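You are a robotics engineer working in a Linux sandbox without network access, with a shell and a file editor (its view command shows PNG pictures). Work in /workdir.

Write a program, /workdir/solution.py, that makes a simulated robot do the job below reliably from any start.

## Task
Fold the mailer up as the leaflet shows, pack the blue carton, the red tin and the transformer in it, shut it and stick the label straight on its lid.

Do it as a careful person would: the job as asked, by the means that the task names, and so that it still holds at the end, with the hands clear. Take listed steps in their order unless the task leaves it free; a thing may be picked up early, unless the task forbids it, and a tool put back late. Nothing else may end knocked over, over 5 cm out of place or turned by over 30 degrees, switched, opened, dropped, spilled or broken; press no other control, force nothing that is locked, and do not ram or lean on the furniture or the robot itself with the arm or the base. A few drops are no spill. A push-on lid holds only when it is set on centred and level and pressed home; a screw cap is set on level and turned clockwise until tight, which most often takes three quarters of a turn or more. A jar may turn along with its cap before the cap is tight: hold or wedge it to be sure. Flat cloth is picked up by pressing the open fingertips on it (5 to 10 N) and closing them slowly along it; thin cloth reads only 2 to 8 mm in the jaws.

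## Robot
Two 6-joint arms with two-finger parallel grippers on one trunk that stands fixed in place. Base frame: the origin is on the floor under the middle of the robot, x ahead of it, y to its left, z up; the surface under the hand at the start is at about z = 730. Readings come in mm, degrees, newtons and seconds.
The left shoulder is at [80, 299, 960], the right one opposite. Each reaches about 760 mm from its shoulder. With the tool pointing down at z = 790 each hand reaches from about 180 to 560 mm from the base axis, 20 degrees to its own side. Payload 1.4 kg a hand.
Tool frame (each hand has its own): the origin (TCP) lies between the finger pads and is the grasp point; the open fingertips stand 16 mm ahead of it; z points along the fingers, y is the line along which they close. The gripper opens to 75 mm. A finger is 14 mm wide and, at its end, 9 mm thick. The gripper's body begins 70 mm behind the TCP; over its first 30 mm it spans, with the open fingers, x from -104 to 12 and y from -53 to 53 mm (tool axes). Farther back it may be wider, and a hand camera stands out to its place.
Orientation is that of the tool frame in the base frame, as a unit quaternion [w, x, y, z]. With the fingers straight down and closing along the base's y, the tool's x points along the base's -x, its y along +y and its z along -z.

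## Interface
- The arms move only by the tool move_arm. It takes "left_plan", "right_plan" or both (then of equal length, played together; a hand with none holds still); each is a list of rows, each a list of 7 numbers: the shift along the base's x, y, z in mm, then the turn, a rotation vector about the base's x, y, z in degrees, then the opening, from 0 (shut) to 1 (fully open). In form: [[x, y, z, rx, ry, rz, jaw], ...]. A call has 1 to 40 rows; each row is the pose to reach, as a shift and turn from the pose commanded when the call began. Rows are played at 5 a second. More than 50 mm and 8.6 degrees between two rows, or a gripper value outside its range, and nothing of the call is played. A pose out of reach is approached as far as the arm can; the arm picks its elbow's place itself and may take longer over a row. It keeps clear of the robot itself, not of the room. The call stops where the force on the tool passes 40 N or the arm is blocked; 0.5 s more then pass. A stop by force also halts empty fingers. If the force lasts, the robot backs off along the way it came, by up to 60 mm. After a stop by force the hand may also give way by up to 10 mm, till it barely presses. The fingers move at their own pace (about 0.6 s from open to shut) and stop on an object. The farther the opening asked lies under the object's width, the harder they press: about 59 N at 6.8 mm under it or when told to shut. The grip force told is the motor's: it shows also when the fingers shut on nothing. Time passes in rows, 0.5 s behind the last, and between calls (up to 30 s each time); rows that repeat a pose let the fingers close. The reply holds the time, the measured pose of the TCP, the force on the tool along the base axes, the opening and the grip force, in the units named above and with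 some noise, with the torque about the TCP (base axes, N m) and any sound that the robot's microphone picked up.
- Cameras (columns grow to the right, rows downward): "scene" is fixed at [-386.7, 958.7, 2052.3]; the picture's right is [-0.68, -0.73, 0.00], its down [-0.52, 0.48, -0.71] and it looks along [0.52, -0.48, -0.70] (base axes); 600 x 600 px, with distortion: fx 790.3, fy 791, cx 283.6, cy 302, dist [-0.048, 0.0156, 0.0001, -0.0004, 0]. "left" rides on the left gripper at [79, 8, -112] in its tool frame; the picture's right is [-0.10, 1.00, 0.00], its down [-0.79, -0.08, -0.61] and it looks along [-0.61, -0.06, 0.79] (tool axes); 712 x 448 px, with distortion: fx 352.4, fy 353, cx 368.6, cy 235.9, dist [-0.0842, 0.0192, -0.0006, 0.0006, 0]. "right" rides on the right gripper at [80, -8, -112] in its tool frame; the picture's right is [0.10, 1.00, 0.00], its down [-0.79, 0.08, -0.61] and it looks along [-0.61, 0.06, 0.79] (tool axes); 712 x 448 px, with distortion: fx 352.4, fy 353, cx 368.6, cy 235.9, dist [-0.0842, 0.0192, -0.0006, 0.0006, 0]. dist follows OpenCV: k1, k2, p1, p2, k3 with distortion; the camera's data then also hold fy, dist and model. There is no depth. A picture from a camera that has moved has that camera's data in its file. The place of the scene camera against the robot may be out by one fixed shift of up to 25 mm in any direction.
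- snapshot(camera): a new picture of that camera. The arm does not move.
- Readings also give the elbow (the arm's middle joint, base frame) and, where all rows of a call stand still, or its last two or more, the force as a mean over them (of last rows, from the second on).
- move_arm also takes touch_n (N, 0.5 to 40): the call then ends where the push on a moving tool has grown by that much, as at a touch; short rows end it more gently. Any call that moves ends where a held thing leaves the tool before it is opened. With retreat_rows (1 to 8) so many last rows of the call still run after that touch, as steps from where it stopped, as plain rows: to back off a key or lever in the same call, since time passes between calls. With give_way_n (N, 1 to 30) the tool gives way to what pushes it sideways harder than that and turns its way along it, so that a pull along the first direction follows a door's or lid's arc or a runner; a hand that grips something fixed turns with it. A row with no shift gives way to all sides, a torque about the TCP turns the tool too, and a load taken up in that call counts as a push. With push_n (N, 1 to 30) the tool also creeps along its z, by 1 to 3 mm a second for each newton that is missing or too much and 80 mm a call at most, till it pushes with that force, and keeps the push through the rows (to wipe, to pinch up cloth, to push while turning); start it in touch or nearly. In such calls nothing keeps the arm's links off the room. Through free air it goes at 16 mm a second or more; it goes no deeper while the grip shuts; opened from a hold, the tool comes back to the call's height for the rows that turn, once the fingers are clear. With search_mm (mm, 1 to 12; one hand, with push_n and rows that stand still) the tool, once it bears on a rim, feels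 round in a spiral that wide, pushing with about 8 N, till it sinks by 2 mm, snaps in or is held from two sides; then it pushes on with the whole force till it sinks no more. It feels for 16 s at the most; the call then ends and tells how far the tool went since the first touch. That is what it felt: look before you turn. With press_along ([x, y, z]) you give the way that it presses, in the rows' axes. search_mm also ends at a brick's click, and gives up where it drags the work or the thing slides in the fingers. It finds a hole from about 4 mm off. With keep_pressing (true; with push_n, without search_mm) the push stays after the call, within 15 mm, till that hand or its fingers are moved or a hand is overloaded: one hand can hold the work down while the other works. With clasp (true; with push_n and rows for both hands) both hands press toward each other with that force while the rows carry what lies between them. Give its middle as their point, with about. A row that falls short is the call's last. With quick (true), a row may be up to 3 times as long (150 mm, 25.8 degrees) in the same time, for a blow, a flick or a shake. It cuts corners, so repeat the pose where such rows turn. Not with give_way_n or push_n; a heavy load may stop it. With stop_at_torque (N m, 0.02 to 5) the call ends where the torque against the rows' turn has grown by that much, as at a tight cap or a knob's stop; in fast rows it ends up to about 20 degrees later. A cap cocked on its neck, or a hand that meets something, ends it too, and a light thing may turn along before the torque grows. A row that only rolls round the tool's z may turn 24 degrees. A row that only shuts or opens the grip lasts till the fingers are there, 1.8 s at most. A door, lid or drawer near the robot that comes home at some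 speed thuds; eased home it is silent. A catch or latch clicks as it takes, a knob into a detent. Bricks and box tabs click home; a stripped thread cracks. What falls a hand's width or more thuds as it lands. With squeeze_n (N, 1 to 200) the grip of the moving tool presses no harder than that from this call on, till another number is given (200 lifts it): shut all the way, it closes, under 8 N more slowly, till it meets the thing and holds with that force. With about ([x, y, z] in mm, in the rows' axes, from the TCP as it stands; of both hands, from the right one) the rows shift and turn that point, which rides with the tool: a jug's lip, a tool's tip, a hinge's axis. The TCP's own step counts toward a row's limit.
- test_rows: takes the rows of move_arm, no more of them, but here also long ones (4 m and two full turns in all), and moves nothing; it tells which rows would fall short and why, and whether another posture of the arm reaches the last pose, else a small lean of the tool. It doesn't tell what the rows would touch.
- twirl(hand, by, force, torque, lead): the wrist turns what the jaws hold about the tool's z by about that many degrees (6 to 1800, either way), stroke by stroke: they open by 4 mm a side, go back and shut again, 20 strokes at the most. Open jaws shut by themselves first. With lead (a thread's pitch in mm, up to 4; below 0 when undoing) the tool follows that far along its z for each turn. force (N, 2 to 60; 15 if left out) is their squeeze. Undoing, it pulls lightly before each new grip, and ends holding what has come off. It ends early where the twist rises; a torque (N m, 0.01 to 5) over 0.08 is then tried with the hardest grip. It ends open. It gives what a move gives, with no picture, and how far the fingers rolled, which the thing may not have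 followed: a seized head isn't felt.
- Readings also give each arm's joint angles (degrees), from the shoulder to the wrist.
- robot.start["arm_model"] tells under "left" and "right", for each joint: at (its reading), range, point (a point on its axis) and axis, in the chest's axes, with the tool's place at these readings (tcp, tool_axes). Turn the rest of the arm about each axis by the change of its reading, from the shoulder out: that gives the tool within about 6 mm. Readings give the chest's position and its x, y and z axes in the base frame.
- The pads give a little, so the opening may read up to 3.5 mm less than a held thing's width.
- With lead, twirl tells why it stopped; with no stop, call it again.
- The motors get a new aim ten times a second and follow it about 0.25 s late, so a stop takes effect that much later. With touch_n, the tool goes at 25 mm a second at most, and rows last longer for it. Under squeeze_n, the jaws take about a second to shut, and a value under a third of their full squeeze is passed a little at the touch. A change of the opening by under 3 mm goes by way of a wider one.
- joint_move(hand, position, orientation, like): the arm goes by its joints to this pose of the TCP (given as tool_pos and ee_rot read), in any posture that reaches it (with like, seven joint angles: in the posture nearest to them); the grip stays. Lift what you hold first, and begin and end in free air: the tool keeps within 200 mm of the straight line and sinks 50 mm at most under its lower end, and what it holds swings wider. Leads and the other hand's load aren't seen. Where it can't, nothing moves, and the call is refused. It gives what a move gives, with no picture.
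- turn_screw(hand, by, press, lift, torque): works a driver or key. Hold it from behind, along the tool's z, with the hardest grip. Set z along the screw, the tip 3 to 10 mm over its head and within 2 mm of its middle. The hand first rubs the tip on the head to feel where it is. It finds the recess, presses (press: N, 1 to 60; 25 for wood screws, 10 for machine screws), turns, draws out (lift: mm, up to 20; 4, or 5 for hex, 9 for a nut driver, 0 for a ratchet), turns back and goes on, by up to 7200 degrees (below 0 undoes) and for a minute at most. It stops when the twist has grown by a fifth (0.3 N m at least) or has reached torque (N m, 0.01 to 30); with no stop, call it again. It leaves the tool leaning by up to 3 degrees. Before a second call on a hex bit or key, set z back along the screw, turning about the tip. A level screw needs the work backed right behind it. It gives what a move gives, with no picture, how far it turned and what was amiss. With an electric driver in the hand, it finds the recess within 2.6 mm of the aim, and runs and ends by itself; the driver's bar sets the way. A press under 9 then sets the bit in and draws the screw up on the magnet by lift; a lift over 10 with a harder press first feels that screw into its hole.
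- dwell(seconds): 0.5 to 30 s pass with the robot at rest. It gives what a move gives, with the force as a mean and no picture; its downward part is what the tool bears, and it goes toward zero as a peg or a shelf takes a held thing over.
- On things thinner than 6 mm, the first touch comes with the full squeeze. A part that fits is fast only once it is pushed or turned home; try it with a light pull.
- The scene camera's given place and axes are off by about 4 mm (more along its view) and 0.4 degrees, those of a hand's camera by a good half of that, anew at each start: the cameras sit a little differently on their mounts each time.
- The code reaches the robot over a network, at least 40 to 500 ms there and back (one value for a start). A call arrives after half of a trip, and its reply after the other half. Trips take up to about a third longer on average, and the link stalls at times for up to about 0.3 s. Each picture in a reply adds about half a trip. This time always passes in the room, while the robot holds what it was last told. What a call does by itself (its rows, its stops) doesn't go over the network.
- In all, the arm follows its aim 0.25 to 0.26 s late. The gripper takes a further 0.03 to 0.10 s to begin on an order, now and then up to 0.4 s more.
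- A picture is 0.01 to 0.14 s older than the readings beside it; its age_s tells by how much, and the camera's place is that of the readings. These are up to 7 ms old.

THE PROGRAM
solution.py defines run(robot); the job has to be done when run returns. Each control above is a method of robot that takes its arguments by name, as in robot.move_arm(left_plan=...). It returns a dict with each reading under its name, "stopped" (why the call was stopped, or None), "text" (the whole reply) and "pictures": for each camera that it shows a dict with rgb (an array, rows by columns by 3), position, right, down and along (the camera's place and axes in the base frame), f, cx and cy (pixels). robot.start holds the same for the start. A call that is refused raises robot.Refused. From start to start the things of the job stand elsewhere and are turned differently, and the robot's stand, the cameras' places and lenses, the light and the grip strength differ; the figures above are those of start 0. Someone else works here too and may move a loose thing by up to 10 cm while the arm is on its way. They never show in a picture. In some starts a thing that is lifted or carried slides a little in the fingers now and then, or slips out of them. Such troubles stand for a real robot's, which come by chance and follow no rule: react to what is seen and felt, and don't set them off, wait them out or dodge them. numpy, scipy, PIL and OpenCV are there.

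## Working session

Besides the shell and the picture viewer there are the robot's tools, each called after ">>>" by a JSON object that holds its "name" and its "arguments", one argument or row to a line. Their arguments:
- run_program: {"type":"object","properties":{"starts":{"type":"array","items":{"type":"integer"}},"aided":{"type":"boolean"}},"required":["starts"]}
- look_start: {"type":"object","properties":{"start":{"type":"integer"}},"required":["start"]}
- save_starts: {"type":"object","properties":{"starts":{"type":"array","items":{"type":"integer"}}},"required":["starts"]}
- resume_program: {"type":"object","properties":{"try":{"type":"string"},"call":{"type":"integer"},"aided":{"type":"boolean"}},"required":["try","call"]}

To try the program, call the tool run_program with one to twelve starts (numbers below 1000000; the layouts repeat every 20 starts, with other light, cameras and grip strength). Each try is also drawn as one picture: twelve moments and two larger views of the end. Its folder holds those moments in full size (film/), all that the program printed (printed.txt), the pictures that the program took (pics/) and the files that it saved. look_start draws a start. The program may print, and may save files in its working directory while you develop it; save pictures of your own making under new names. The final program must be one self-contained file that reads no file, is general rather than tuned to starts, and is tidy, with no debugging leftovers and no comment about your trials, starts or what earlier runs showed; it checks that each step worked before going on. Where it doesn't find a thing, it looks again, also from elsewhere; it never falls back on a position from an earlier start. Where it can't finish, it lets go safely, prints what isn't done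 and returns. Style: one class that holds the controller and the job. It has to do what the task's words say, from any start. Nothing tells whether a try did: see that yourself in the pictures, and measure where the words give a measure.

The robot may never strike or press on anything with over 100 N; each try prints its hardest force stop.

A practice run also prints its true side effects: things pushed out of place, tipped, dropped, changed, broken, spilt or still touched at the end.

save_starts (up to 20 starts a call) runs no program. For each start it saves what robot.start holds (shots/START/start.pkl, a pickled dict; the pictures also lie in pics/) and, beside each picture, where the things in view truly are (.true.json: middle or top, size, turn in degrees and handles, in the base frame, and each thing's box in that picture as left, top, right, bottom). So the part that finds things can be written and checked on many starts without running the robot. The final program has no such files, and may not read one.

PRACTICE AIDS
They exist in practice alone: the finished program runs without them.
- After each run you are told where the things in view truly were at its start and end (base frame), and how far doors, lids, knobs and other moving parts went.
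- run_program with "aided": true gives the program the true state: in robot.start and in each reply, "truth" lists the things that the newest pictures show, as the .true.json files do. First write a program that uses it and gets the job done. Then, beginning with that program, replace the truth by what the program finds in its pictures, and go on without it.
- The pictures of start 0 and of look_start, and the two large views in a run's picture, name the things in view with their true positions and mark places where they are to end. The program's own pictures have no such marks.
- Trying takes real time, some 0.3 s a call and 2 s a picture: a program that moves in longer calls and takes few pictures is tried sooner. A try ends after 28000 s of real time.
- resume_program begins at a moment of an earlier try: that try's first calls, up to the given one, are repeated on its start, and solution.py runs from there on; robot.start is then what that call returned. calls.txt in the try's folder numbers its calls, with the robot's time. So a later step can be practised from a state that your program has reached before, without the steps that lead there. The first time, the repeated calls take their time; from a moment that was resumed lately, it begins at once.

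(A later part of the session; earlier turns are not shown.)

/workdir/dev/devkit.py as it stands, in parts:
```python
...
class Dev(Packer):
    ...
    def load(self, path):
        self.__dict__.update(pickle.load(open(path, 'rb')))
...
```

```bash
cd /workdir; ls; wc -l dev/*.py; ls runs
```

```text
__pycache__
dev
pics
runs
shots
solution.py
start0
   32 dev/base.py
  412 dev/core.py
   57 dev/devkit.py
   18 dev/e1.py
   22 dev/e2.py
   19 dev/e3.py
   21 dev/e4.py
   34 dev/kin.py
   12 dev/mont.py
    6 dev/off.py
   69 dev/vis.py
  702 total
002_start1
003_start9
004_start9
005_start4
005_start9
006_start9
007_start9
008_start9
009_start9
010_start9
011_start9
012_start9
013_start9
014_start9
```

```bash
cd /workdir; cat dev/core.py
```

```text
"""Folds a roll-end mailer, packs three goods in it, shuts it and labels it."""
import cv2
import numpy as np
from scipy.optimize import least_squares
from scipy.spatial.transform import Rotation

HANDS = ("left", "right")
SIDE = {"left": 1, "right": -1}
JOINTS = [0, 1, 3, 4, 5, 6]
DOWN = np.diag([-1.0, 1.0, -1.0])
TIP = 16.0
FINGERTIPS = np.array([[5.3, -39.5, 15.2], [5.3, 39.5, 15.2]])
BOARD_Z = 741.0
CARD = 2.6
HALF_BLANK = [
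    (-107, 0), (-108.5, 5.3), (-112.3, 9.1), (-117.5, 10.5), (-117.5, 90), (-115.5, 90),
    (-113.5, 120), (-99.5, 146), (-66, 146), (-62, 142), (-60.5, 142), (-60.5, 151.5),
    (-56.7, 151.5), (-53.7, 215.6), (-42, 215.6), (-41, 218.3), (-21, 218.3), (-20, 215.6),
    (20, 215.6), (21, 218.3), (41, 218.3), (42, 215.6), (53.7, 215.6), (56.7, 151.5),
    (60.5, 151.5), (60.5, 142), (62, 142), (66, 146), (99.5, 146), (113.5, 120), (115.5, 90),
    (117.5, 90), (119, 82), (122, 94), (128.2, 103.9), (137.3, 112.6), (151.3, 122.6),
    (168, 131.8), (208.1, 131.8), (226.2, 82), (232, 82), (232, 78), (265, 78), (274, 75),
    (281, 69), (284, 60), (284, 0)]


class Packer:
    class Failed(Exception):
        """A step of the job could not be done."""

    def __init__(self, robot):
        self.robot = robot
        self.state = robot.start
        self.chest = np.array(robot.start["chest position"], float)
        self.model = {h: self.read_model(robot.start["arm_model"][h]) for h in HANDS}
        self.error = {h: np.zeros(21) for h in HANDS}
        self.command = {h: self.read_pose(h) for h in HANDS}
        self.jaw = {h: 1.0 for h in HANDS}
        self.views = []
        self.box = None

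    # ---- geometry

    @staticmethod
    def turn(x=0.0, y=0.0, z=0.0):
        return Rotation.from_rotvec([x, y, z], degrees=True).as_matrix()

    @staticmethod
    def turn_between(a, b):
        """The rotation vector, in degrees, that takes orientation a to b."""
        return Rotation.from_matrix(b @ a.T).as_rotvec(degrees=True)

    @staticmethod
    def about(axis, angle):
        x, y, z = axis
        k = np.array([[0, -z, y], [z, 0, -x], [-y, x, 0]])
        return np.eye(3) + np.sin(angle) * k + (1 - np.cos(angle)) * k @ k

    @staticmethod
    def unit(v):
        v = np.asarray(v, float)
        return v / (np.linalg.norm(v, axis=-1, keepdims=True) + 1e-12)

    # ---- the arms' kinematics

    def read_model(self, m):
        return dict(
            at=np.radians(m["at"])[JOINTS], range=np.radians(m["range"])[JOINTS],
            point=np.array(m["point"])[JOINTS] + self.chest,
            axis=self.unit(np.array(m["axis"])[JOINTS]), tcp=np.array(m["tcp"]) + self.chest,
            axes=Rotation.from_matrix(np.array(m["tool_axes"]).T).as_matrix())

    def read_pose(self, hand):
        w, x, y, z = self.state[hand + "_ee_rot"]
        return (np.array(self.state[hand + "_tool_pos"], float),
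                Rotation.from_quat([x, y, z, w]).as_matrix())

    def chain(self, hand, q):
        """The tool's pose and each joint's point and axis at these angles."""
        m = self.model[hand]
        rot, shift, points, axes = np.eye(3), np.zeros(3), [], []
        for point, axis, angle in zip(m["point"], m["axis"], q - m["at"]):
            point, axis = rot @ point + shift, rot @ axis
            step = self.about(axis, angle)
            rot, shift = step @ rot, step @ (shift - point) + point
            points.append(point)
            axes.append(axis)
        return rot @ m["tcp"] + shift, rot @ m["axes"], np.array(points), np.array(axes)

    def solve(self, hand, pos, rot, q):
        """Joint angles for a pose, searched from q, and what is left of the error."""
        limits = self.model[hand]["range"]
        for _ in range(60):
            p, r, points, axes = self.chain(hand, q)
            miss = np.r_[pos - p, np.radians(self.turn_between(r, rot)) * 200]
            if np.linalg.norm(miss) < 0.03:
                break
            jac = np.vstack([np.cross(axes, p - points).T, 200 * axes.T])
            step = np.linalg.solve(jac.T @ jac + 25 * np.eye(6), jac.T @ miss)
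            q = np.clip(q + step * min(1, 0.3 / np.abs(step).max()), limits[:, 0], limits[:, 1])
        return q, np.linalg.norm(miss)

    def joints(self, hand):
        q = np.radians(self.state[hand + "_joint angles"])[JOINTS]
        return self.solve(hand, *self.read_pose(hand), q)[0]

    def true_pose(self, hand, q, error=None):
        """Where the tool really is at these joint readings."""
        error = self.error[hand] if error is None else error
        pos, rot = self.chain(hand, q + np.radians(error[:6]))[:2]
        base, lean = self.model[hand]["point"][0], self.turn(*error[9:12])
        return lean @ (pos + rot @ error[18:21] - base) + base + error[6:9], lean @ rot

    def true_joints(self, hand, pos, rot, q):
        """The joint readings at which the tool really has this pose, and the miss."""
        error = self.error[hand]
        base, lean = self.model[hand]["point"][0], self.turn(*error[9:12])
        offset = np.radians(error[:6])
        pos = lean.T @ (pos - rot @ error[18:21] - base - error[6:9]) + base
        q, miss = self.solve(hand, pos, lean.T @ rot, q + offset)
        return q - offset, miss

    def pose(self, hand):
        return self.true_pose(hand, self.joints(hand))

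    def aim(self, hand):
        """The true pose that the hand is now commanded to."""
        return self.true_pose(hand, self.solve(hand, *self.command[hand], self.joints(hand))[0])

    def tip(self, hand):
        pos, rot = self.pose(hand)
        return pos + TIP * rot[:, 2]

    def reaches(self, hand, pos, rot, margin=4.0):
        q, miss = self.true_joints(hand, pos, rot, self.model[hand]["at"])
        limits = self.model[hand]["range"]
        room = np.degrees(np.minimum(q - limits[:, 0], limits[:, 1] - q))
        return miss < 0.5 and room.min() > margin and q[2] > np.radians(25)

    # ---- motion

    def move(self, left=None, right=None, step=35.0, hold=0, **options):
        """Takes one hand or both through lists of true poses (position, orientation, opening)."""
        paths = {h: p for h, p in zip(HANDS, (left, right)) if p}
        last = {h: (*self.aim(h), self.jaw[h]) for h in paths}
        joints = {h: self.joints(h) for h in paths}
        rows = []
        for k in range(max(map(len, paths.values()))):
            goal = {h: p[min(k, len(p) - 1)] for h, p in paths.items()}
            turns = {h: self.turn_between(last[h][1], goal[h][1]) for h in paths}
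            count = int(np.ceil(max(max(np.linalg.norm(goal[h][0] - last[h][0]) / step,
                                        np.linalg.norm(turns[h]) / 7.5, 0.5) for h in paths)))
            for share in np.arange(1, count + 1) / count:
                row = {}
                for h in paths:
                    pos = last[h][0] + share * (goal[h][0] - last[h][0])
                    rot = self.turn(*(share * turns[h])) @ last[h][1]
                    joints[h] = self.true_joints(h, pos, rot, joints[h])[0]
                    row[h] = (*self.chain(h, joints[h])[:2], goal[h][2])
                rows.append(row)
            last = goal
        rows += rows[-1:] * hold
        while rows:
            if not self.play(rows[:40], **options):
                return False
            rows = rows[40:]
        return True

    def play(self, rows, **options):
        plans = {}
        for h in rows[0]:
            pos, rot = self.command[h]
            plans[h + "_plan"] = [
                [float(v) for v in (*(row[h][0] - pos), *self.turn_between(rot, row[h][1]), row[h][2])]
                for row in rows]
        self.state = self.robot.move_arm(**plans, **options)
        whole = not self.state["stopped"] and "out of reach" not in self.state["text"]
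        for h in rows[0]:
            self.command[h] = rows[-1][h][:2] if whole else self.read_pose(h)
            self.jaw[h] = rows[-1][h][2]
        return whole

    def at(self, tip, rot, jaw=0.0):
        """The waypoint that puts the fingertips at this place."""
        return np.asarray(tip, float) - TIP * rot[:, 2], rot, jaw

    def settle(self, hand, goal, tolerance=0.6, tries=3):
        """Goes to a waypoint in free air and takes out what the soft joints leave of the way."""
        pos, rot, jaw = goal
        self.move(**{hand: [goal]}, hold=1)
        for _ in range(tries):
            now, aim = self.pose(hand), self.aim(hand)
            if np.linalg.norm(pos - now[0]) < tolerance:
                break
            self.move(**{hand: [(aim[0] + 0.8 * (pos - now[0]), aim[1], jaw)]}, hold=1)

    def park_pose(self, hand):
        return np.array([270.0, SIDE[hand] * 340 + 50, 1000.0]), DOWN, self.jaw[hand]

    # ---- cameras

    def look(self, camera):
        return self.view(camera, self.robot.snapshot(camera=camera)["pictures"][camera])

    def view(self, camera, picture):
        """A picture with its lens, its corrected pose and its colour measures."""
        rgb = picture["rgb"].astype(np.float32)
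        axes = np.array([picture["right"], picture["down"], picture["along"]]).T
        view = dict(
            camera=camera, rgb=rgb, dist=np.array(picture["dist"], float),
            focal=np.array([picture["f"], picture.get("fy", picture["f"])]),
            centre=np.array([picture["cx"], picture["cy"]]),
            pos=np.array(picture["position"], float), rot=Rotation.from_matrix(axes).as_matrix(),
            redness=np.log((rgb[..., 0] + 8) / (rgb[..., 1] + 8)),
            warmth=rgb[..., 0] - 0.5 * (rgb[..., 1] + rgb[..., 2]))
        if camera in HANDS:
            pos, rot = self.read_pose(camera)
            view["q"] = self.joints(camera)
            pos, rot = self.chain(camera, view["q"])[:2]
            view["mount"] = rot.T @ (view["pos"] - pos), rot.T @ view["rot"]
            view["pos"], view["rot"] = self.camera_pose(view)
        return view

    def camera_pose(self, view, error=None):
        error = self.error[view["camera"]] if error is None else error
        pos, rot = self.true_pose(view["camera"], view["q"], error)
        offset, axes = view["mount"]
        return pos + rot @ (offset + error[12:15]), rot @ self.turn(*error[15:18]) @ axes

    @staticmethod
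    def project(view, points, pose=None):
        pos, rot = pose or (view["pos"], view["rot"])
        c = (np.asarray(points, float) - pos) @ rot
        x, y = (c[..., i] / np.maximum(c[..., 2], 1e-3) for i in (0, 1))
        k1, k2, p1, p2, k3 = view["dist"]
        r2 = np.minimum(x * x + y * y, 3.0)
        gain = 1 + r2 * (k1 + r2 * (k2 + r2 * k3))
        u = x * gain + 2 * p1 * x * y + p2 * (r2 + 2 * x * x)
        v = y * gain + p1 * (r2 + 2 * y * y) + 2 * p2 * x * y
        return np.stack([u, v], -1) * view["focal"] + view["centre"]

    @staticmethod
    def sample(image, pixels):
        pixels = np.clip(pixels, -99, 9999).astype(np.float32)
        return cv2.remap(image, pixels[..., 0], pixels[..., 1], cv2.INTER_LINEAR)

    def plan_view(self, view, image, xs, ys, z):
        """The picture as seen from above, on a grid in the level plane at height z."""
        x, y = np.meshgrid(xs, ys, indexing="ij")
        return self.sample(image, self.project(view, np.stack([x, y, np.full(x.shape, z)], -1)))

    # ---- the flat blank as a calibration target

    @staticmethod
    def blank_outline():
        half = np.array(HALF_BLANK, float)
        return np.vstack([half, half[-2:0:-1] * [1, -1]])

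    def placed(self, points, box=None):
        """Points of the mailer's own frame in the room."""
        x, y, yaw = self.box if box is None else box
        return np.asarray(points, float) @ self.turn(z=yaw).T + [x, y, BOARD_Z]

    def blank_marks(self):
        """Points along the blank's outline and the outward direction at each."""
        outline = np.c_[self.blank_outline(), np.full(len(self.blank_outline()), CARD)]
        points, normals = [], []
        for a, b in zip(outline, np.roll(outline, -1, 0)):
            length, along = np.linalg.norm(b - a), self.unit(b - a)
            count = int((length - 3) / 5) if length > 9 else 0
            for s in 1.5 + (np.arange(count) + 0.5) / max(count, 1) * (length - 3):
                points.append(a + s * along)
                normals.append([-along[1], along[0], 0])
        return np.array(points), np.array(normals)

    def spot_blank(self, views):
        """A rough place of the flat blank: the best match of its shape, card inside, mat around."""
        cell = 4.0
        xs, ys = np.arange(0, 950, cell), np.arange(-350, 600, cell)
        evidence = sum(np.clip(self.plan_view(v, v["redness"], xs, ys, BOARD_Z + CARD) / 0.2, -1, 1)
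                       for v in views)
        best = (-np.inf, None)
        for yaw in range(-30, 31, 3):
            corners = self.blank_outline() @ self.turn(z=yaw)[:2, :2].T / cell + [45, 70]
            shape = np.zeros((130, 140), np.uint8)
            cv2.fillPoly(shape, [np.round(corners[:, ::-1]).astype(np.int32)], 1)
            kernel = np.ones((11, 11), np.uint8)
            rim, ring = shape - cv2.erode(shape, kernel), cv2.dilate(shape, kernel) - shape
            pattern = rim / rim.sum() - ring / ring.sum()
            score = cv2.matchTemplate(evidence, pattern.astype(np.float32), cv2.TM_CCORR)
            i, j = np.unravel_index(score.argmax(), score.shape)
            best = max(best, (score[i, j], (xs[i + 45], ys[j + 70], float(yaw))))
        return np.array(best[1]), best[0]

    def card_edges(self, view, points, normals, pose, reach):
        """Where card meets mat near these model points: pixels, their normals, and which count."""
        pixels = self.project(view, points, pose)
        along = self.unit(self.project(view, points + np.cross(normals, [0, 0, 0.5]), pose) - pixels)
        across = along[:, ::-1] * [1, -1]
        across *= np.sign(np.sum(across * (self.project(view, points + normals / 2, pose) - pixels), 1))[:, None]
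        steps = np.arange(-reach - 6, reach + 6.01, 0.5)
        grid = pixels[:, None] + steps[None, :, None] * across[:, None]
        red, warm = (sum(self.sample(view[key], grid + k * along[:, None]) for k in (-1, 0, 1)) / 3
                     for key in ("redness", "warmth"))
        i = np.arange(12, len(steps) - 12)
        drop = warm[:, i - 2] - warm[:, i + 2]
        score = drop * ((red[:, i - 6] > 0.12) & (np.minimum(red[:, i + 8], red[:, i + 12]) < -0.08))
        rows, peak = np.arange(len(points)), np.clip(score.argmax(1), 1, len(i) - 2)
        before, top, after = (drop[rows, peak + k] for k in (-1, 0, 1))
        shift = steps[i][peak] + np.clip((before - after) / np.minimum(before - 2 * top + after, -1e-6), -2, 2) / 4
        size = np.array(view["redness"].shape[::-1])
        ahead = self.unit(points - pose[0]) @ pose[1][:, 2] > 0.5
        good = (score[rows, peak] > 6) & ahead & np.all((pixels > 8) & (pixels < size - 8), axis=1)
        return pixels + shift[:, None] * across, across, good

    def match_blank(self, view, box):
        """Adds the blank's edges to a view; tells whether enough of them agree."""
        marks, normals = self.blank_marks()
        points, normals = self.placed(marks, box), normals @ self.turn(z=box[2]).T
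        pos, rot = view["pos"], view["rot"]
        for reach in (30, 20, 12, 6, 3):
            found, across, good = self.card_edges(view, points, normals, (pos, rot), reach)
            if good.sum() < 40:
                return False

            def misfit(x):
                pixels = self.project(view, points[good], (pos + x[:3], self.turn(*x[3:]) @ rot))
                pull = x * np.repeat([1, 3], 3) * (0.01 if reach < 10 else 0.1)
                return np.r_[np.sum((pixels - found[good]) * across[good], 1), pull]

            fit = least_squares(misfit, np.zeros(6), loss="cauchy", f_scale=max(0.5, reach / 5))
            pos, rot = pos + fit.x[:3], self.turn(*fit.x[3:]) @ rot
        close = np.abs(fit.fun[:-6]) < 1.2
        view["edges"] = marks[good][close], found[good][close], across[good][close]
        return close.sum() >= 50 and close.mean() > 0.8

    def fingertips(self, views):
        """The two open fingertips in a hand's pictures, where they stand still against card and mat."""
        colour = np.mean([np.linalg.norm(v["rgb"] - v["rgb"].mean(2, keepdims=True), axis=2)
                          + 0.3 * v["rgb"].mean(2) for v in views], 0).astype(np.float32)
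        found = []
        for near in self.project(views[0], FINGERTIPS, views[0]["mount"]):
            u, v = np.meshgrid(near[0] + np.arange(-28, 28, 0.25), near[1] + np.arange(-22, 40, 0.25))
            patch = self.sample(colour, np.stack([u, v], -1))
            finger, beyond = np.percentile(patch[-40:], 15), np.median(patch[:24])
            _, labels, stats, _ = cv2.connectedComponentsWithStats((patch < (finger + beyond) / 2).astype(np.uint8))
            if len(stats) < 2 or beyond < 1.5 * finger:
                return None
            mask = labels == 1 + stats[1:, cv2.CC_STAT_AREA].argmax()
            end = mask & (v < v[mask].min() + 4)
            found.append([u[end].mean(), v[end].mean()])
        return np.array(found)

    def fit_arms(self):
        """Fits both arms' errors and the blank's place to all matched views."""
        spread = np.repeat([0.4, 3, 8, 0.3, 1.5, 0.25, 3], 3)
        prior = np.r_[spread, spread, 100, 100, 30]
        start = np.r_[self.error["left"], self.error["right"], self.box]
        centre = np.r_[np.zeros(42), self.box]
        own = {h: [v for v in self.views if v["camera"] == h] for h in HANDS}
        tips = {h: self.fingertips(own[h]) if len(own[h]) > 3 else None for h in HANDS}

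        def errors(x):
            return {"left": x[:21], "right": x[21:42]}

        def of_views(x):
            for view in self.views:
                marks, found, across = view["edges"]
                pose = self.camera_pose(view, errors(x)[view["camera"]])
                pixels = self.project(view, self.placed(marks, x[42:]), pose)
                yield np.sum((pixels - found) * across, 1) / np.sqrt(len(marks))

        def of_tips(x):
            for hand, error in errors(x).items():
                if tips[hand] is not None:
                    offset, axes = own[hand][0]["mount"]
                    mount = offset + error[12:15], self.turn(*error[15:18]) @ axes
                    yield 0.7 * (self.project(own[hand][0], FINGERTIPS, mount) - tips[hand]).ravel()

        fit = least_squares(lambda x: np.concatenate([*of_views(x), *of_tips(x), 0.25 * (x - centre) / prior]),
                            start, x_scale=prior, max_nfev=12)
        self.error, self.box = errors(fit.x), fit.x[42:]
        return np.array([np.linalg.norm(r) for r in of_views(fit.x)])

    def gaze(self, target, rot, distance):
        """The waypoint from which a hand's camera sees the target just beyond the fingertips."""
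        return target - rot @ (np.array([79, 0, -112]) + distance * np.array([-0.42, 0, 0.91])), rot, 1.0

    def calibrate(self):
        views = [self.view(c, p) for c, p in self.robot.start["pictures"].items()]
        self.box, _ = self.spot_blank(views)
        self.move(**{h: [self.park_pose(h)] for h in HANDS})
        for hand in HANDS:
            s = SIDE[hand]
            for yaw, pitch, roll, ahead, distance in (
                    (0, 10, 0, 10, 320), (-40, 5, 0, 20, 290), (-80, -15, 0, 20, 260), (-50, -30, -20, 60, 240),
                    (0, -20, -25, 90, 240), (35, 0, -30, 30, 260), (0, 15, 10, 0, 230), (-30, 0, 25, 20, 250),
                    (0, -30, 0, 130, 230)):
                for back in (0, 20, 40, 60, 80):
                    rot = self.turn(z=s * yaw) @ self.turn(y=pitch) @ self.turn(x=s * roll) @ DOWN
                    goal = self.gaze(self.placed([ahead - back, s * (20 + back), 0]), rot, distance)
                    if self.reaches(hand, *goal[:2]):
                        break
                else:
                    continue
                self.move(**{hand: [goal]}, hold=1)
                view = self.look(hand)
                if self.match_blank(view, self.box):
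                    self.views.append(view)
                    if sum(v["camera"] == hand for v in self.views) in (1, 3):
                        self.fit_arms()
            self.move(**{hand: [self.park_pose(hand)]})
        return self.fit_arms()
```

```bash
cd /workdir; cat dev/devkit.py dev/build.sh dev/last.sh dev/off.py dev/mont.py; ls dev
```

```text
import pickle, os, sys
np.set_printoptions(precision=1, suppress=True, linewidth=170)
SHORT = {'mailer front wall':'F','mailer back wall':'B','mailer lid':'lid','mailer tuck flap':'flap','mailer left lid wing':'wL','mailer right lid wing':'wR',
 'mailer left front ear':'eFL','mailer right front ear':'eFR','mailer left back ear':'eBL','mailer right back ear':'eBR',
 'mailer left outer wall':'oL','mailer left wall top':'tL','mailer left inner wall':'iL','mailer right outer wall':'oR','mailer right wall top':'tR','mailer right inner wall':'iR'}
class Count:
    def __init__(s, r): s.r = r; s.n = 0; s.start = r.start; s.Refused = r.Refused
    def __getattr__(s, k):
        f = getattr(s.r, k)
        def g(**kw):
            s.n += 1
            return f(**kw)
        return g
class Dev(Packer):
    def __init__(self, robot, path=None):
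        if path: self.robot = Count(robot); self.state = robot.start; self.views = []; self.load(path); self.robot.n = self.ncalls
        else: super().__init__(Count(robot))
    KEEP = ('error', 'command', 'jaw', 'box', 'model', 'chest')
    def save(self, name):
        self.state = self.robot.dwell(seconds=0.5); self.ncalls = self.robot.n
        pickle.dump({k: v for k, v in self.__dict__.items() if k not in ('robot', 'state', 'views')}, open(name + '.pkl', 'wb'))
        print('saved', name, 'call', self.ncalls, 'clock', self.state['clock'])
    def load(self, path):
        self.__dict__.update(pickle.load(open(path, 'rb')))
    def play(self, rows, **o):
        ok = super().play(rows, **o)
        extra = [l for l in self.state['text'].split('\n') if not l.startswith(('clock', 'left_', 'right_', 'chest', 'left joints', 'right joints'))]
        if extra and any(extra): print('   !', self.state['clock'], ' | '.join(extra).replace('hand out of reach, approached as far as the arm can','SHORT')[:200])
        if not ok and getattr(self,'strict',True) and 'touch_n' not in o: self.show('ABORT', hands=HANDS); raise RuntimeError('stop')
        return ok
    def truth(self, snap=None):
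        r = self.robot.snapshot(camera=snap) if snap else self.state
        return {t['name']: t for t in r.get('truth', [])}
    def show(self, tag='', snap=None, hands=()):
        T = self.truth(snap); s = '%s t=%.1f' % (tag, self.state['clock'])
        if 'mailer' in T: s += ' M%s y%g t%g' % (np.array(T['mailer']['centre']).astype(int).tolist(), T['mailer']['yaw'] + 90, T['mailer']['tilt'])
        s += ' ' + ' '.join('%s=%d' % (v, T[k]['now']) for k, v in SHORT.items() if k in T and abs(T[k]['now']) >= 1)
        for h in hands:
            a = self.aim(h); loc = lambda p: (p - self.placed([0, 0, 0])) @ self.turn(z=self.box[2])
            s += ' %s tip%s lag%s F%s w%.1f' % (h[0], loc(self.tip(h)), a[0] + TIP * a[1][:, 2] - self.tip(h), np.array(self.state[h + '_wrist_force']), self.state[h + '_width'])
        print(s)

def finish():
    sys.stdout.flush()
    if isinstance(sys.stdout, Tee): sys.stdout = sys.__stdout__
class Tee:
    def __init__(s): s.f = open('log.txt', 'w')
    def write(s, t): s.f.write(t); s.f.flush()
    def flush(s): pass
def run(robot):
    import traceback
    old = sys.stdout; sys.stdout = Tee()
    try: main(robot)
    except Exception: print('\n'.join(l for l in traceback.format_exc().split('\n') if '~~' not in l and '^^' not in l)[-700:])
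    sys.stdout = old
#!/bin/bash
cd /workdir; cat dev/core.py dev/devkit.py $1 > solution.py; python3 -m py_compile solution.py
#!/bin/bash
cd /workdir; n=$(ls runs | tail -1 | cut -d_ -f1); for d in runs/${n}_*; do echo "== $d"; cut -c1-${1:-220} $d/log.txt; done
import sys,pickle;sys.path.insert(0,'/workdir/dev')
import numpy as np,cv2
np.set_printoptions(precision=1,suppress=True,linewidth=170)
class Fake:
    Refused=Exception
    def __init__(s,n): s.start=pickle.load(open(f'/workdir/shots/{n}/start.pkl','rb'))
import sys,cv2,numpy as np
# usage: mont.py out cols scale files...
out,cols,sc=sys.argv[1],int(sys.argv[2]),float(sys.argv[3])
ims=[]
for f in sys.argv[4:]:
    im=cv2.imread(f); im=cv2.resize(im,None,fx=sc,fy=sc,interpolation=cv2.INTER_CUBIC if sc>1 else cv2.INTER_AREA)
    cv2.putText(im,f.split('/')[-1][:-4],(3,14),0,0.5,(0,255,255),1); ims.append(im)
H=max(i.shape[0] for i in ims);W=max(i.shape[1] for i in ims)
rows=(len(ims)+cols-1)//cols
g=np.zeros((rows*H,cols*W,3),np.uint8)
for k,i in enumerate(ims): g[k//cols*H:k//cols*H+i.shape[0],k%cols*W:k%cols*W+i.shape[1]]=i
cv2.imwrite(out,g)
base.py
build.sh
core.py
devkit.py
e1.py
e2.py
e3.py
e4.py
kin.py
last.sh
mont.py
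off.py
vis.py
```

```bash
cd /workdir; cat dev/e3.py; echo ------; cat dev/e4.py; echo -----; cat runs/014_start9/log.txt | cut -c1-200; ls runs/014_start9 runs/014_start9/film; python3 - <<'E'
import json
T=json.load(open('shots/9/pics/000_scene.true.json'))
print(json.dumps(T)[:6000])
E
```

```text
def main(robot):
    d = Dev(robot,'/workdir/runs/013_start9/a.pkl')
    T=d.turn; P=d.placed
    RL=T(x=-3)@DOWN
    d.move(left=[d.at(P([82,144,0]),RL)],step=3,hold=1); d.show('push',hands=['left'])
    c=lambda a:np.cos(np.radians(a)); s=lambda a:np.sin(np.radians(a))
    for a1 in (20,40,60):
        d.move(left=[d.at(P([82,90+56*c(a)+6-8*c(a)**2,56*s(a)-6*s(a)*c(a)*0]),RL) for a in np.arange(a1-16,a1+1,4)],hold=1); d.show('at %d'%a1,hands=['left'])
    def arc(a,r=40):
        R=T(x=np.clip(a-90,-10,30))@DOWN
        return d.at(P([82,90+r*c(a)+9*s(a),1+r*s(a)-7*c(a)]),R)
    d.move(left=[d.at(P([82,118,47]),RL),arc(65)]);d.show('slide',hands=['left'])
    a0=65
    for a1 in (70,90,110,130,150,170):
        d.move(left=[arc(a) for a in np.arange(a0,a1+1,5)],hold=1); d.show('at %d'%a1,hands=['left'])
        a0=max(20,a1-70)
        d.move(left=[arc(a) for a in np.arange(a1,a0-1,-5)],hold=1); d.show('back',hands=['left'])
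        d.state=d.robot.dwell(seconds=5); d.show('wait','scene' if a1 in (90,150) else None)
    d.state=d.robot.dwell(seconds=30); d.show('wait')
------
def main(robot):
    d = Dev(robot,'/workdir/runs/007_start9/cal.pkl')
    d.error={h:np.r_[e,0,0,0] for h,e in d.error.items()}
    d.views=pickle.load(open('/workdir/runs/007_start9/views.pkl','rb')); d.fit_arms(); d.views=[]
    d.save('cal')
    T=d.turn; P=d.placed
    def touch(R,jaw,name,y=0):
        off=R@np.array([0,y,0.])
        if not d.reaches('left',*d.at(P([70,100,0])-off,R)[:2]): print('no',name);return
        d.move(left=[d.at(P([70,100,30])-off,R,jaw)])
        d.move(left=[d.at(P([70,100,13])-off,R,jaw)],hold=1)
        res=[]
        for z in np.arange(12,-8,-1.5):
            d.move(left=[d.at(P([70,100,z])-off,R,jaw)])
            t=(d.tip('left')+off)[2]-BOARD_Z; res.append((t,d.state['left_wrist_force'][2]))
            if t-z>2.5: break
        print(name,' '.join('%.1f/%.0f'%r for r in res[-4:]))
        d.move(left=[d.at(P([70,100,30])-off,R,jaw)])
    for a in (0,-10,-20,-35,-50,-60,10,20): touch(T(x=a)@DOWN,0.,'closed x%d'%a)
    for a in (-10,-20,-35,-45,10,20): touch(T(y=a)@DOWN,0.,'closed y%d'%a)
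    for a in (-5,-20,-35,-50): touch(T(x=a)@DOWN,.5,'half x%d'%a,y=18.75)
-----
push t=74.2 M[324, 65, 742] y0 t0  l tip[ 81.7 150.9   1. ] lag[ 0.3 -6.9 -1. ] F[-1.6  3.2  0.5] w0.0
at 20 t=76.0 M[324, 65, 742] y0 t0 eBL=16 l tip[ 81.8 148.9  16.8] lag[ 0.1 -7.3  2.4] F[ 0.8  2.9 -2.1] w0.0
at 40 t=77.8 M[324, 65, 742] y0 t0 eBL=36 l tip[ 82.1 140.5  34.1] lag[-0.1 -6.3  1.9] F[ 0.   1.9 -1.2] w0.0
at 60 t=79.7 M[324, 65, 742] y0 t0 eBL=18 l tip[ 81.6 124.1  47.4] lag[ 0.4 -2.1  1.1] F[ 1.4  0.5 -0.8] w0.0
slide t=80.7 M[324, 65, 742] y0 t0 eBL=18 l tip[ 81.5 117.1  35.5] lag[ 0.4 -2.  -1.2] F[-0.4 -0.6  1.2] w0.0
at 70 t=81.9 M[324, 65, 742] y0 t0 eBL=18 l tip[ 80.8 114.9  35.8] lag[ 1.1 -2.8  0.4] F[-0.4  0.9  0.6] w0.0
back t=85.0 M[324, 65, 742] y0 t0 eBL=5 l tip[ 81.6 130.6   9.1] lag[ 0.3  0.  -1. ] F[-1.2  0.   2.3] w0.0
wait t=90.6 M[324, 65, 742] y0 t0 eBL=5
at 90 t=94.5 M[324, 65, 742] y0 t0 eBL=13 l tip[82.9 98.8 42.5] lag[-0.9  0.2 -1.5] F[-2.9  1.1  1.2] w0.0
back t=98.3 M[324, 66, 742] y0 t0 eBL=7 l tip[ 81.9 131.1  10.5] lag[ 0.1 -0.5 -2.4] F[-0.1 -0.1  1.4] w0.0
wait t=103.9 M[324, 66, 742] y0 t0 eBL=6
at 110 t=108.8 M[324, 66, 742] y0 t0 eBL=13 l tip[83.  84.9 42.3] lag[-1.  -0.2 -1.3] F[-2.1  2.3  1.2] w0.0
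back t=112.6 M[324, 66, 742] y0 t0 eBL=13 l tip[ 82.4 126.7  22.4] lag[-0.4 -0.3 -1. ] F[-0.7 -0.4  0.5] w0.0
wait t=118.3 M[324, 66, 742] y0 t0 eBL=13
at 130 t=123.0 M[324, 66, 742] y0 t0 eBL=13 l tip[81.6 70.4 36.6] lag[ 0.4  0.8 -0.4] F[-2.9  3.   1. ] w0.0
back t=126.8 M[324, 66, 742] y0 t0 eBL=13 l tip[ 81.2 117.3  33.2] lag[ 0.8  0.5 -1. ] F[ 0.  -0.7  0.7] w0.0
wait t=132.5 M[324, 66, 742] y0 t0 eBL=13
at 150 t=137.1 M[324, 66, 742] y0 t0 eBL=13 l tip[83.3 62.2 29.7] lag[-1.3 -2.4 -2.6] F[-2.9  2.   0.2] w0.0
back t=140.9 M[324, 66, 742] y0 t0 eBL=13 l tip[ 80.8 107.3  39.9] lag[ 1.2 -1.5 -0.7] F[ 3.  -0.9 -0.8] w0.0
wait t=146.6 M[324, 66, 742] y0 t0 eBL=13
   ! 150.6 left SHORT: row 16 (row 16: the arm would meet the other arm; short by 5.0 mm and 0.0 degrees)
ABORT t=150.6 M[324, 66, 742] y0 t0 eBL=13 l tip[82.9 61.7 30.3] lag[0. 0. 0.] F[-0.5  0.5 -0.1] w0.0 r tip[ 20.  -57.4   5.5] lag[-0.  -2.6 -5.5] F[ 0.4 -3.1  7.5] w0.0
Traceback (most recent call last):
  File "solution.py", line 467, in run
    try: main(robot)
  File "solution.py", line 484, in main
    d.move(left=[arc(a) for a in np.arange(a0,a1+1,5)],hold=1); d.show('at %d'%a1,hands=['left'])
  File "solution.py", line 163, in move
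    if not self.play(rows[:40], **options):
  File "solution.py", line 443, in play
    if not ok and getattr(self,'strict',True) and 'touch_n' not in o: self.show('ABORT', hands=HANDS); raise RuntimeError('stop')
RuntimeError: stop

runs/014_start9:
calls.txt
film
film.png
log.txt
pics
printed.txt
solution.py

runs/014_start9/film:
00_52s.png
01_59s.png
02_71s.png
03_78s.png
04_85s.png
05_98s.png
06_104s.png
07_113s.png
08_123s.png
09_133s.png
10_147s.png
11_151s.png
{"time_s": 0.0, "things": [{"name": "mailer", "centre": [324.0, 65.0, 742.0], "size": [186.0, 118.0, 3.0], "yaw": -90.0, "tilt": 0, "foot_top_z": [741.0, 744.0], "box": [92, 352, 216, 470]}, {"name": "blue carton", "centre": [545.0, 303.0, 752.0], "size": [56.0, 56.0, 22.0], "yaw": 91.0, "tilt": 0, "foot_top_z": [741.0, 763.0], "box": [243, 257, 289, 293]}, {"name": "mailer inside", "top": [328.0, 65.0, 744.0], "size": [142.0, 91.0], "yaw": -90.0}, {"name": "red tin", "centre": [370.0, 329.0, 751.0], "size": [50.0, 50.0, 20.0], "yaw": -144.0, "tilt": 0, "foot_top_z": [741.0, 761.0], "box": [149, 289, 167, 299]}, {"name": "transformer", "centre": [545.0, 369.0, 752.0], "size": [44.0, 34.0, 22.0], "yaw": 177.0, "tilt": 0, "foot_top_z": [741.0, 763.0], "box": [239, 245, 268, 264]}, {"name": "label", "centre": [492.0, -210.0, 816.0], "size": [70.0, 90.0, 0.0], "yaw": -90.0, "tilt": 0, "foot_top_z": [815.0, 817.0], "box": [314, 454, 435, 533]}, {"name": "mailer right front ear", "centre": [237.0, -51.0, 742.0], "handles": [[241.0, -72.0, 742.0]], "moves": "turns", "axis": [-1.0, 0.0, 0.0], "pivot": [235.0, -25.0, 742.0], "now": -0.0, "shut_open": [90.0, 0.0], "box": [59, 466, 114, 513]}, {"name": "mailer right outer wall", "centre": [324.0, -58.0, 742.0], "moves": "turns", "axis": [-1.0, 0.0, 0.0], "pivot": [324.0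, -28.0, 742.0], "now": 0.0, "shut_open": [90.0, 0.0], "box": [110, 445, 231, 510]}, {"name": "mailer right wall top", "centre": [324.0, -90.0, 742.0], "moves": "turns", "axis": [-1.0, 0.0, 0.0], "pivot": [324.0, -86.0, 742.0], "now": -0.0, "shut_open": [90.0, 0.0], "box": [121, 481, 228, 511]}, {"name": "mailer right inner wall", "centre": [324.0, -122.0, 742.0], "handles": [[324.0, -143.0, 742.0]], "moves": "turns", "axis": [-1.0, 0.0, 0.0], "pivot": [324.0, -93.0, 742.0], "now": -0.0, "shut_open": [90.0, 0.0], "box": [122, 485, 239, 555]}, {"name": "mailer left inner wall", "centre": [324.0, 252.0, 742.0], "handles": [[324.0, 272.0, 742.0]], "moves": "turns", "axis": [1.0, 0.0, 0.0], "pivot": [324.0, 223.0, 742.0], "now": -0.0, "shut_open": [90.0, 0.0], "box": [112, 305, 171, 336]}, {"name": "mailer front wall", "centre": [236.0, 65.0, 742.0], "moves": "turns", "axis": [0.0, 1.0, 0.0], "pivot": [265.0, 65.0, 742.0], "now": 0.0, "shut_open": [90.0, 0.0], "box": [47, 370, 111, 479]}, {"name": "mailer left wall top", "centre": [324.0, 220.0, 742.0], "moves": "turns", "axis": [1.0, 0.0, 0.0], "pivot": [324.0, 216.0, 742.0], "now": -0.0, "shut_open": [90.0, 0.0], "box": [108, 326, 171, 340]}, {"name": "mailer right back ear", "centre": [411.0, -51.0, 742.0], "handles": [[407.0, -72.0, 742.0]], "moves": "turns", "axis": [-1.0, 0.0, 0.0], "pivot": [413.0, -25.0, 742.0], "now": 0.0, "shut_open": [90.0, 0.0], "box": [218, 432, 268, 476]}, {"name": "mailer left outer wall", "centre": [324.0, 187.0, 742.0], "moves": "turns", "axis": [1.0, 0.0, 0.0], "pivot": [324.0, 158.0, 742.0], "now": 0.0, "shut_open": [90.0, 0.0], "box": [88, 328, 183, 369]}, {"name": "packing board", "centre": [394.0, 65.0, 735.0], "size": [740.0, 430.0, 11.0], "yaw": -90.0, "tilt": 0, "foot_top_z": [730.0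, 741.0], "box": [20, 240, 515, 620]}]}
```

View /workdir/shots/9/pics/000_scene.png

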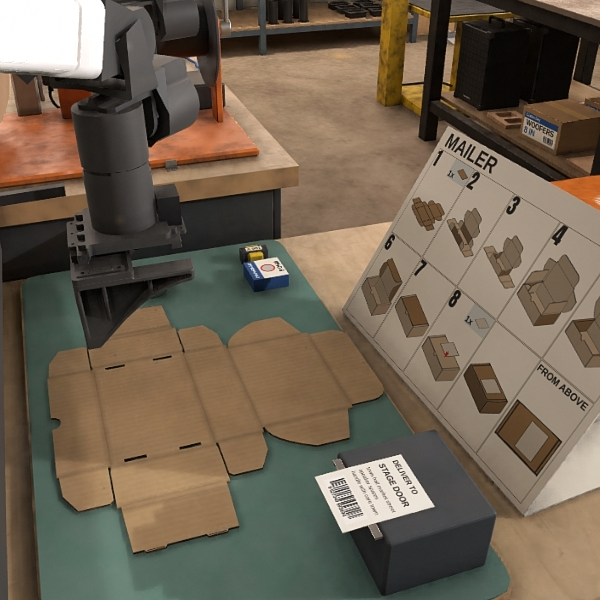

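View /workdir/runs/014_start9/film.png

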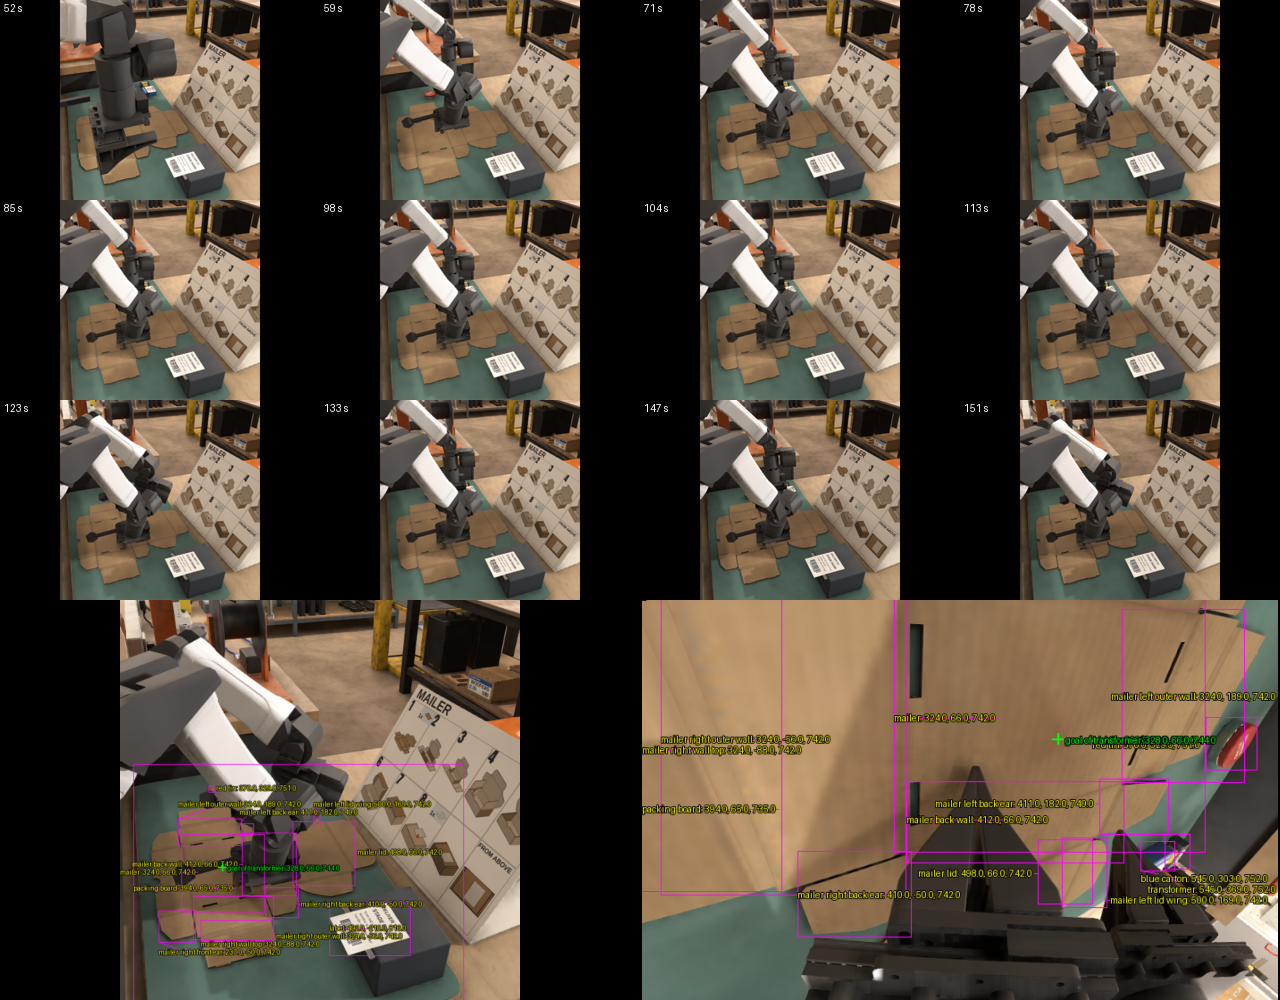

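```bash
cd /workdir; cat runs/013_start9/solution.py | sed -n '/^def main/,$p'; python3 - <<'E'
import pickle,numpy as np
s=pickle.load(open('shots/9/start.pkl','rb'))
m=s['arm_model']['left']
for k,v in m.items(): print(k,np.round(np.array(v),2).tolist())
m=s['arm_model']['right']
for k,v in m.items(): print(k,np.round(np.array(v),2).tolist())
E
```

```text
def main(robot):
    d = Dev(robot,'/workdir/runs/012_start9/cal.pkl')
    T=d.turn; P=d.placed
    RR=T(x=30)@DOWN; RL=T(x=-3)@DOWN
    d.move(right=[d.at(P([20,-60,60]),RR)],left=[d.at(P([82,160,60]),RL)])
    d.settle('right',d.at(P([20,-60,12]),RR)); d.move(right=[d.at(P([20,-60,0]),RR)],step=3,hold=1)
    d.settle('left',d.at(P([82,158,5]),RL)); d.move(left=[d.at(P([82,158,-1.5]),RL)],step=3,hold=1)
    d.show('down','scene',HANDS)
    d.save('a')
    for y,z in ((155,0),(152,0),(149,0),(149,2),(149,4),(148,8),(146,14),(143,20)):
        d.move(left=[d.at(P([82,y,z]),RL)],step=3,hold=1); d.show('%d %d'%(y,z),hands=['left'])
    def arc(a,r=53): return d.at(P([82,90+7+r*np.cos(np.radians(a)),r*np.sin(np.radians(a))*min(1,max(.8,(1.4-a/150)))]),RL)
    a0=25
    for a1 in (45,70,90,120,150):
        d.move(left=[arc(a) for a in np.arange(a0,a1+1,5)],hold=1); d.show('at %d'%a1,hands=['left'])
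        if a1==45: a0=50; continue
        a0=max(45,a1-70)
        d.move(left=[arc(a) for a in np.arange(a1,a0-1,-5)],hold=1); d.show('back',hands=['left'])
        d.state=d.robot.dwell(seconds=5); d.show('wait','scene' if a1 in (90,150) else None)
    d.state=d.robot.dwell(seconds=30); d.show('wait')
at [-9.12, 12.4, 0.0, 95.86, 71.81, 90.41, -9.35]
range [[-148.0, 173.0], [-88.0, 118.0], [0.0, 0.0], [2.0, 175.0], [-88.0, 88.0], [2.0, 178.0], [-118.0, 118.0]]
point [[60.0, 300.0, -40.9], [79.8, 303.1, 0.0], [79.8, 303.1, 0.0], [135.7, 312.1, 257.8], [384.0, 352.0, 238.0], [422.9, 358.3, 164.0], [383.8, 352.3, 128.7]]
axis [[0.0, 0.0, -1.0], [-0.16, 0.99, 0.0], [0.0, 0.0, 0.0], [-0.16, 0.99, 0.0], [-0.16, 0.99, 0.0], [0.99, 0.16, -0.0], [0.0, -0.01, 1.0]]Traceback (most recent call last):
    return bound(*args, **kwds)
numpy._core._exceptions._UFuncOutputCastingError: Cannot cast ufunc 'multiply' output from dtype('float64') to dtype('bool') with casting rule 'same_kind'

During handling of the above exception, another exception occurred:

Traceback (most recent call last):
  File "<stdin>", line 4, in <module>
numpy._core._exceptions._UFuncOutputCastingError: Cannot cast ufunc 'multiply' output from dtype('float64') to dtype('bool') with casting rule 'same_kind'
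```

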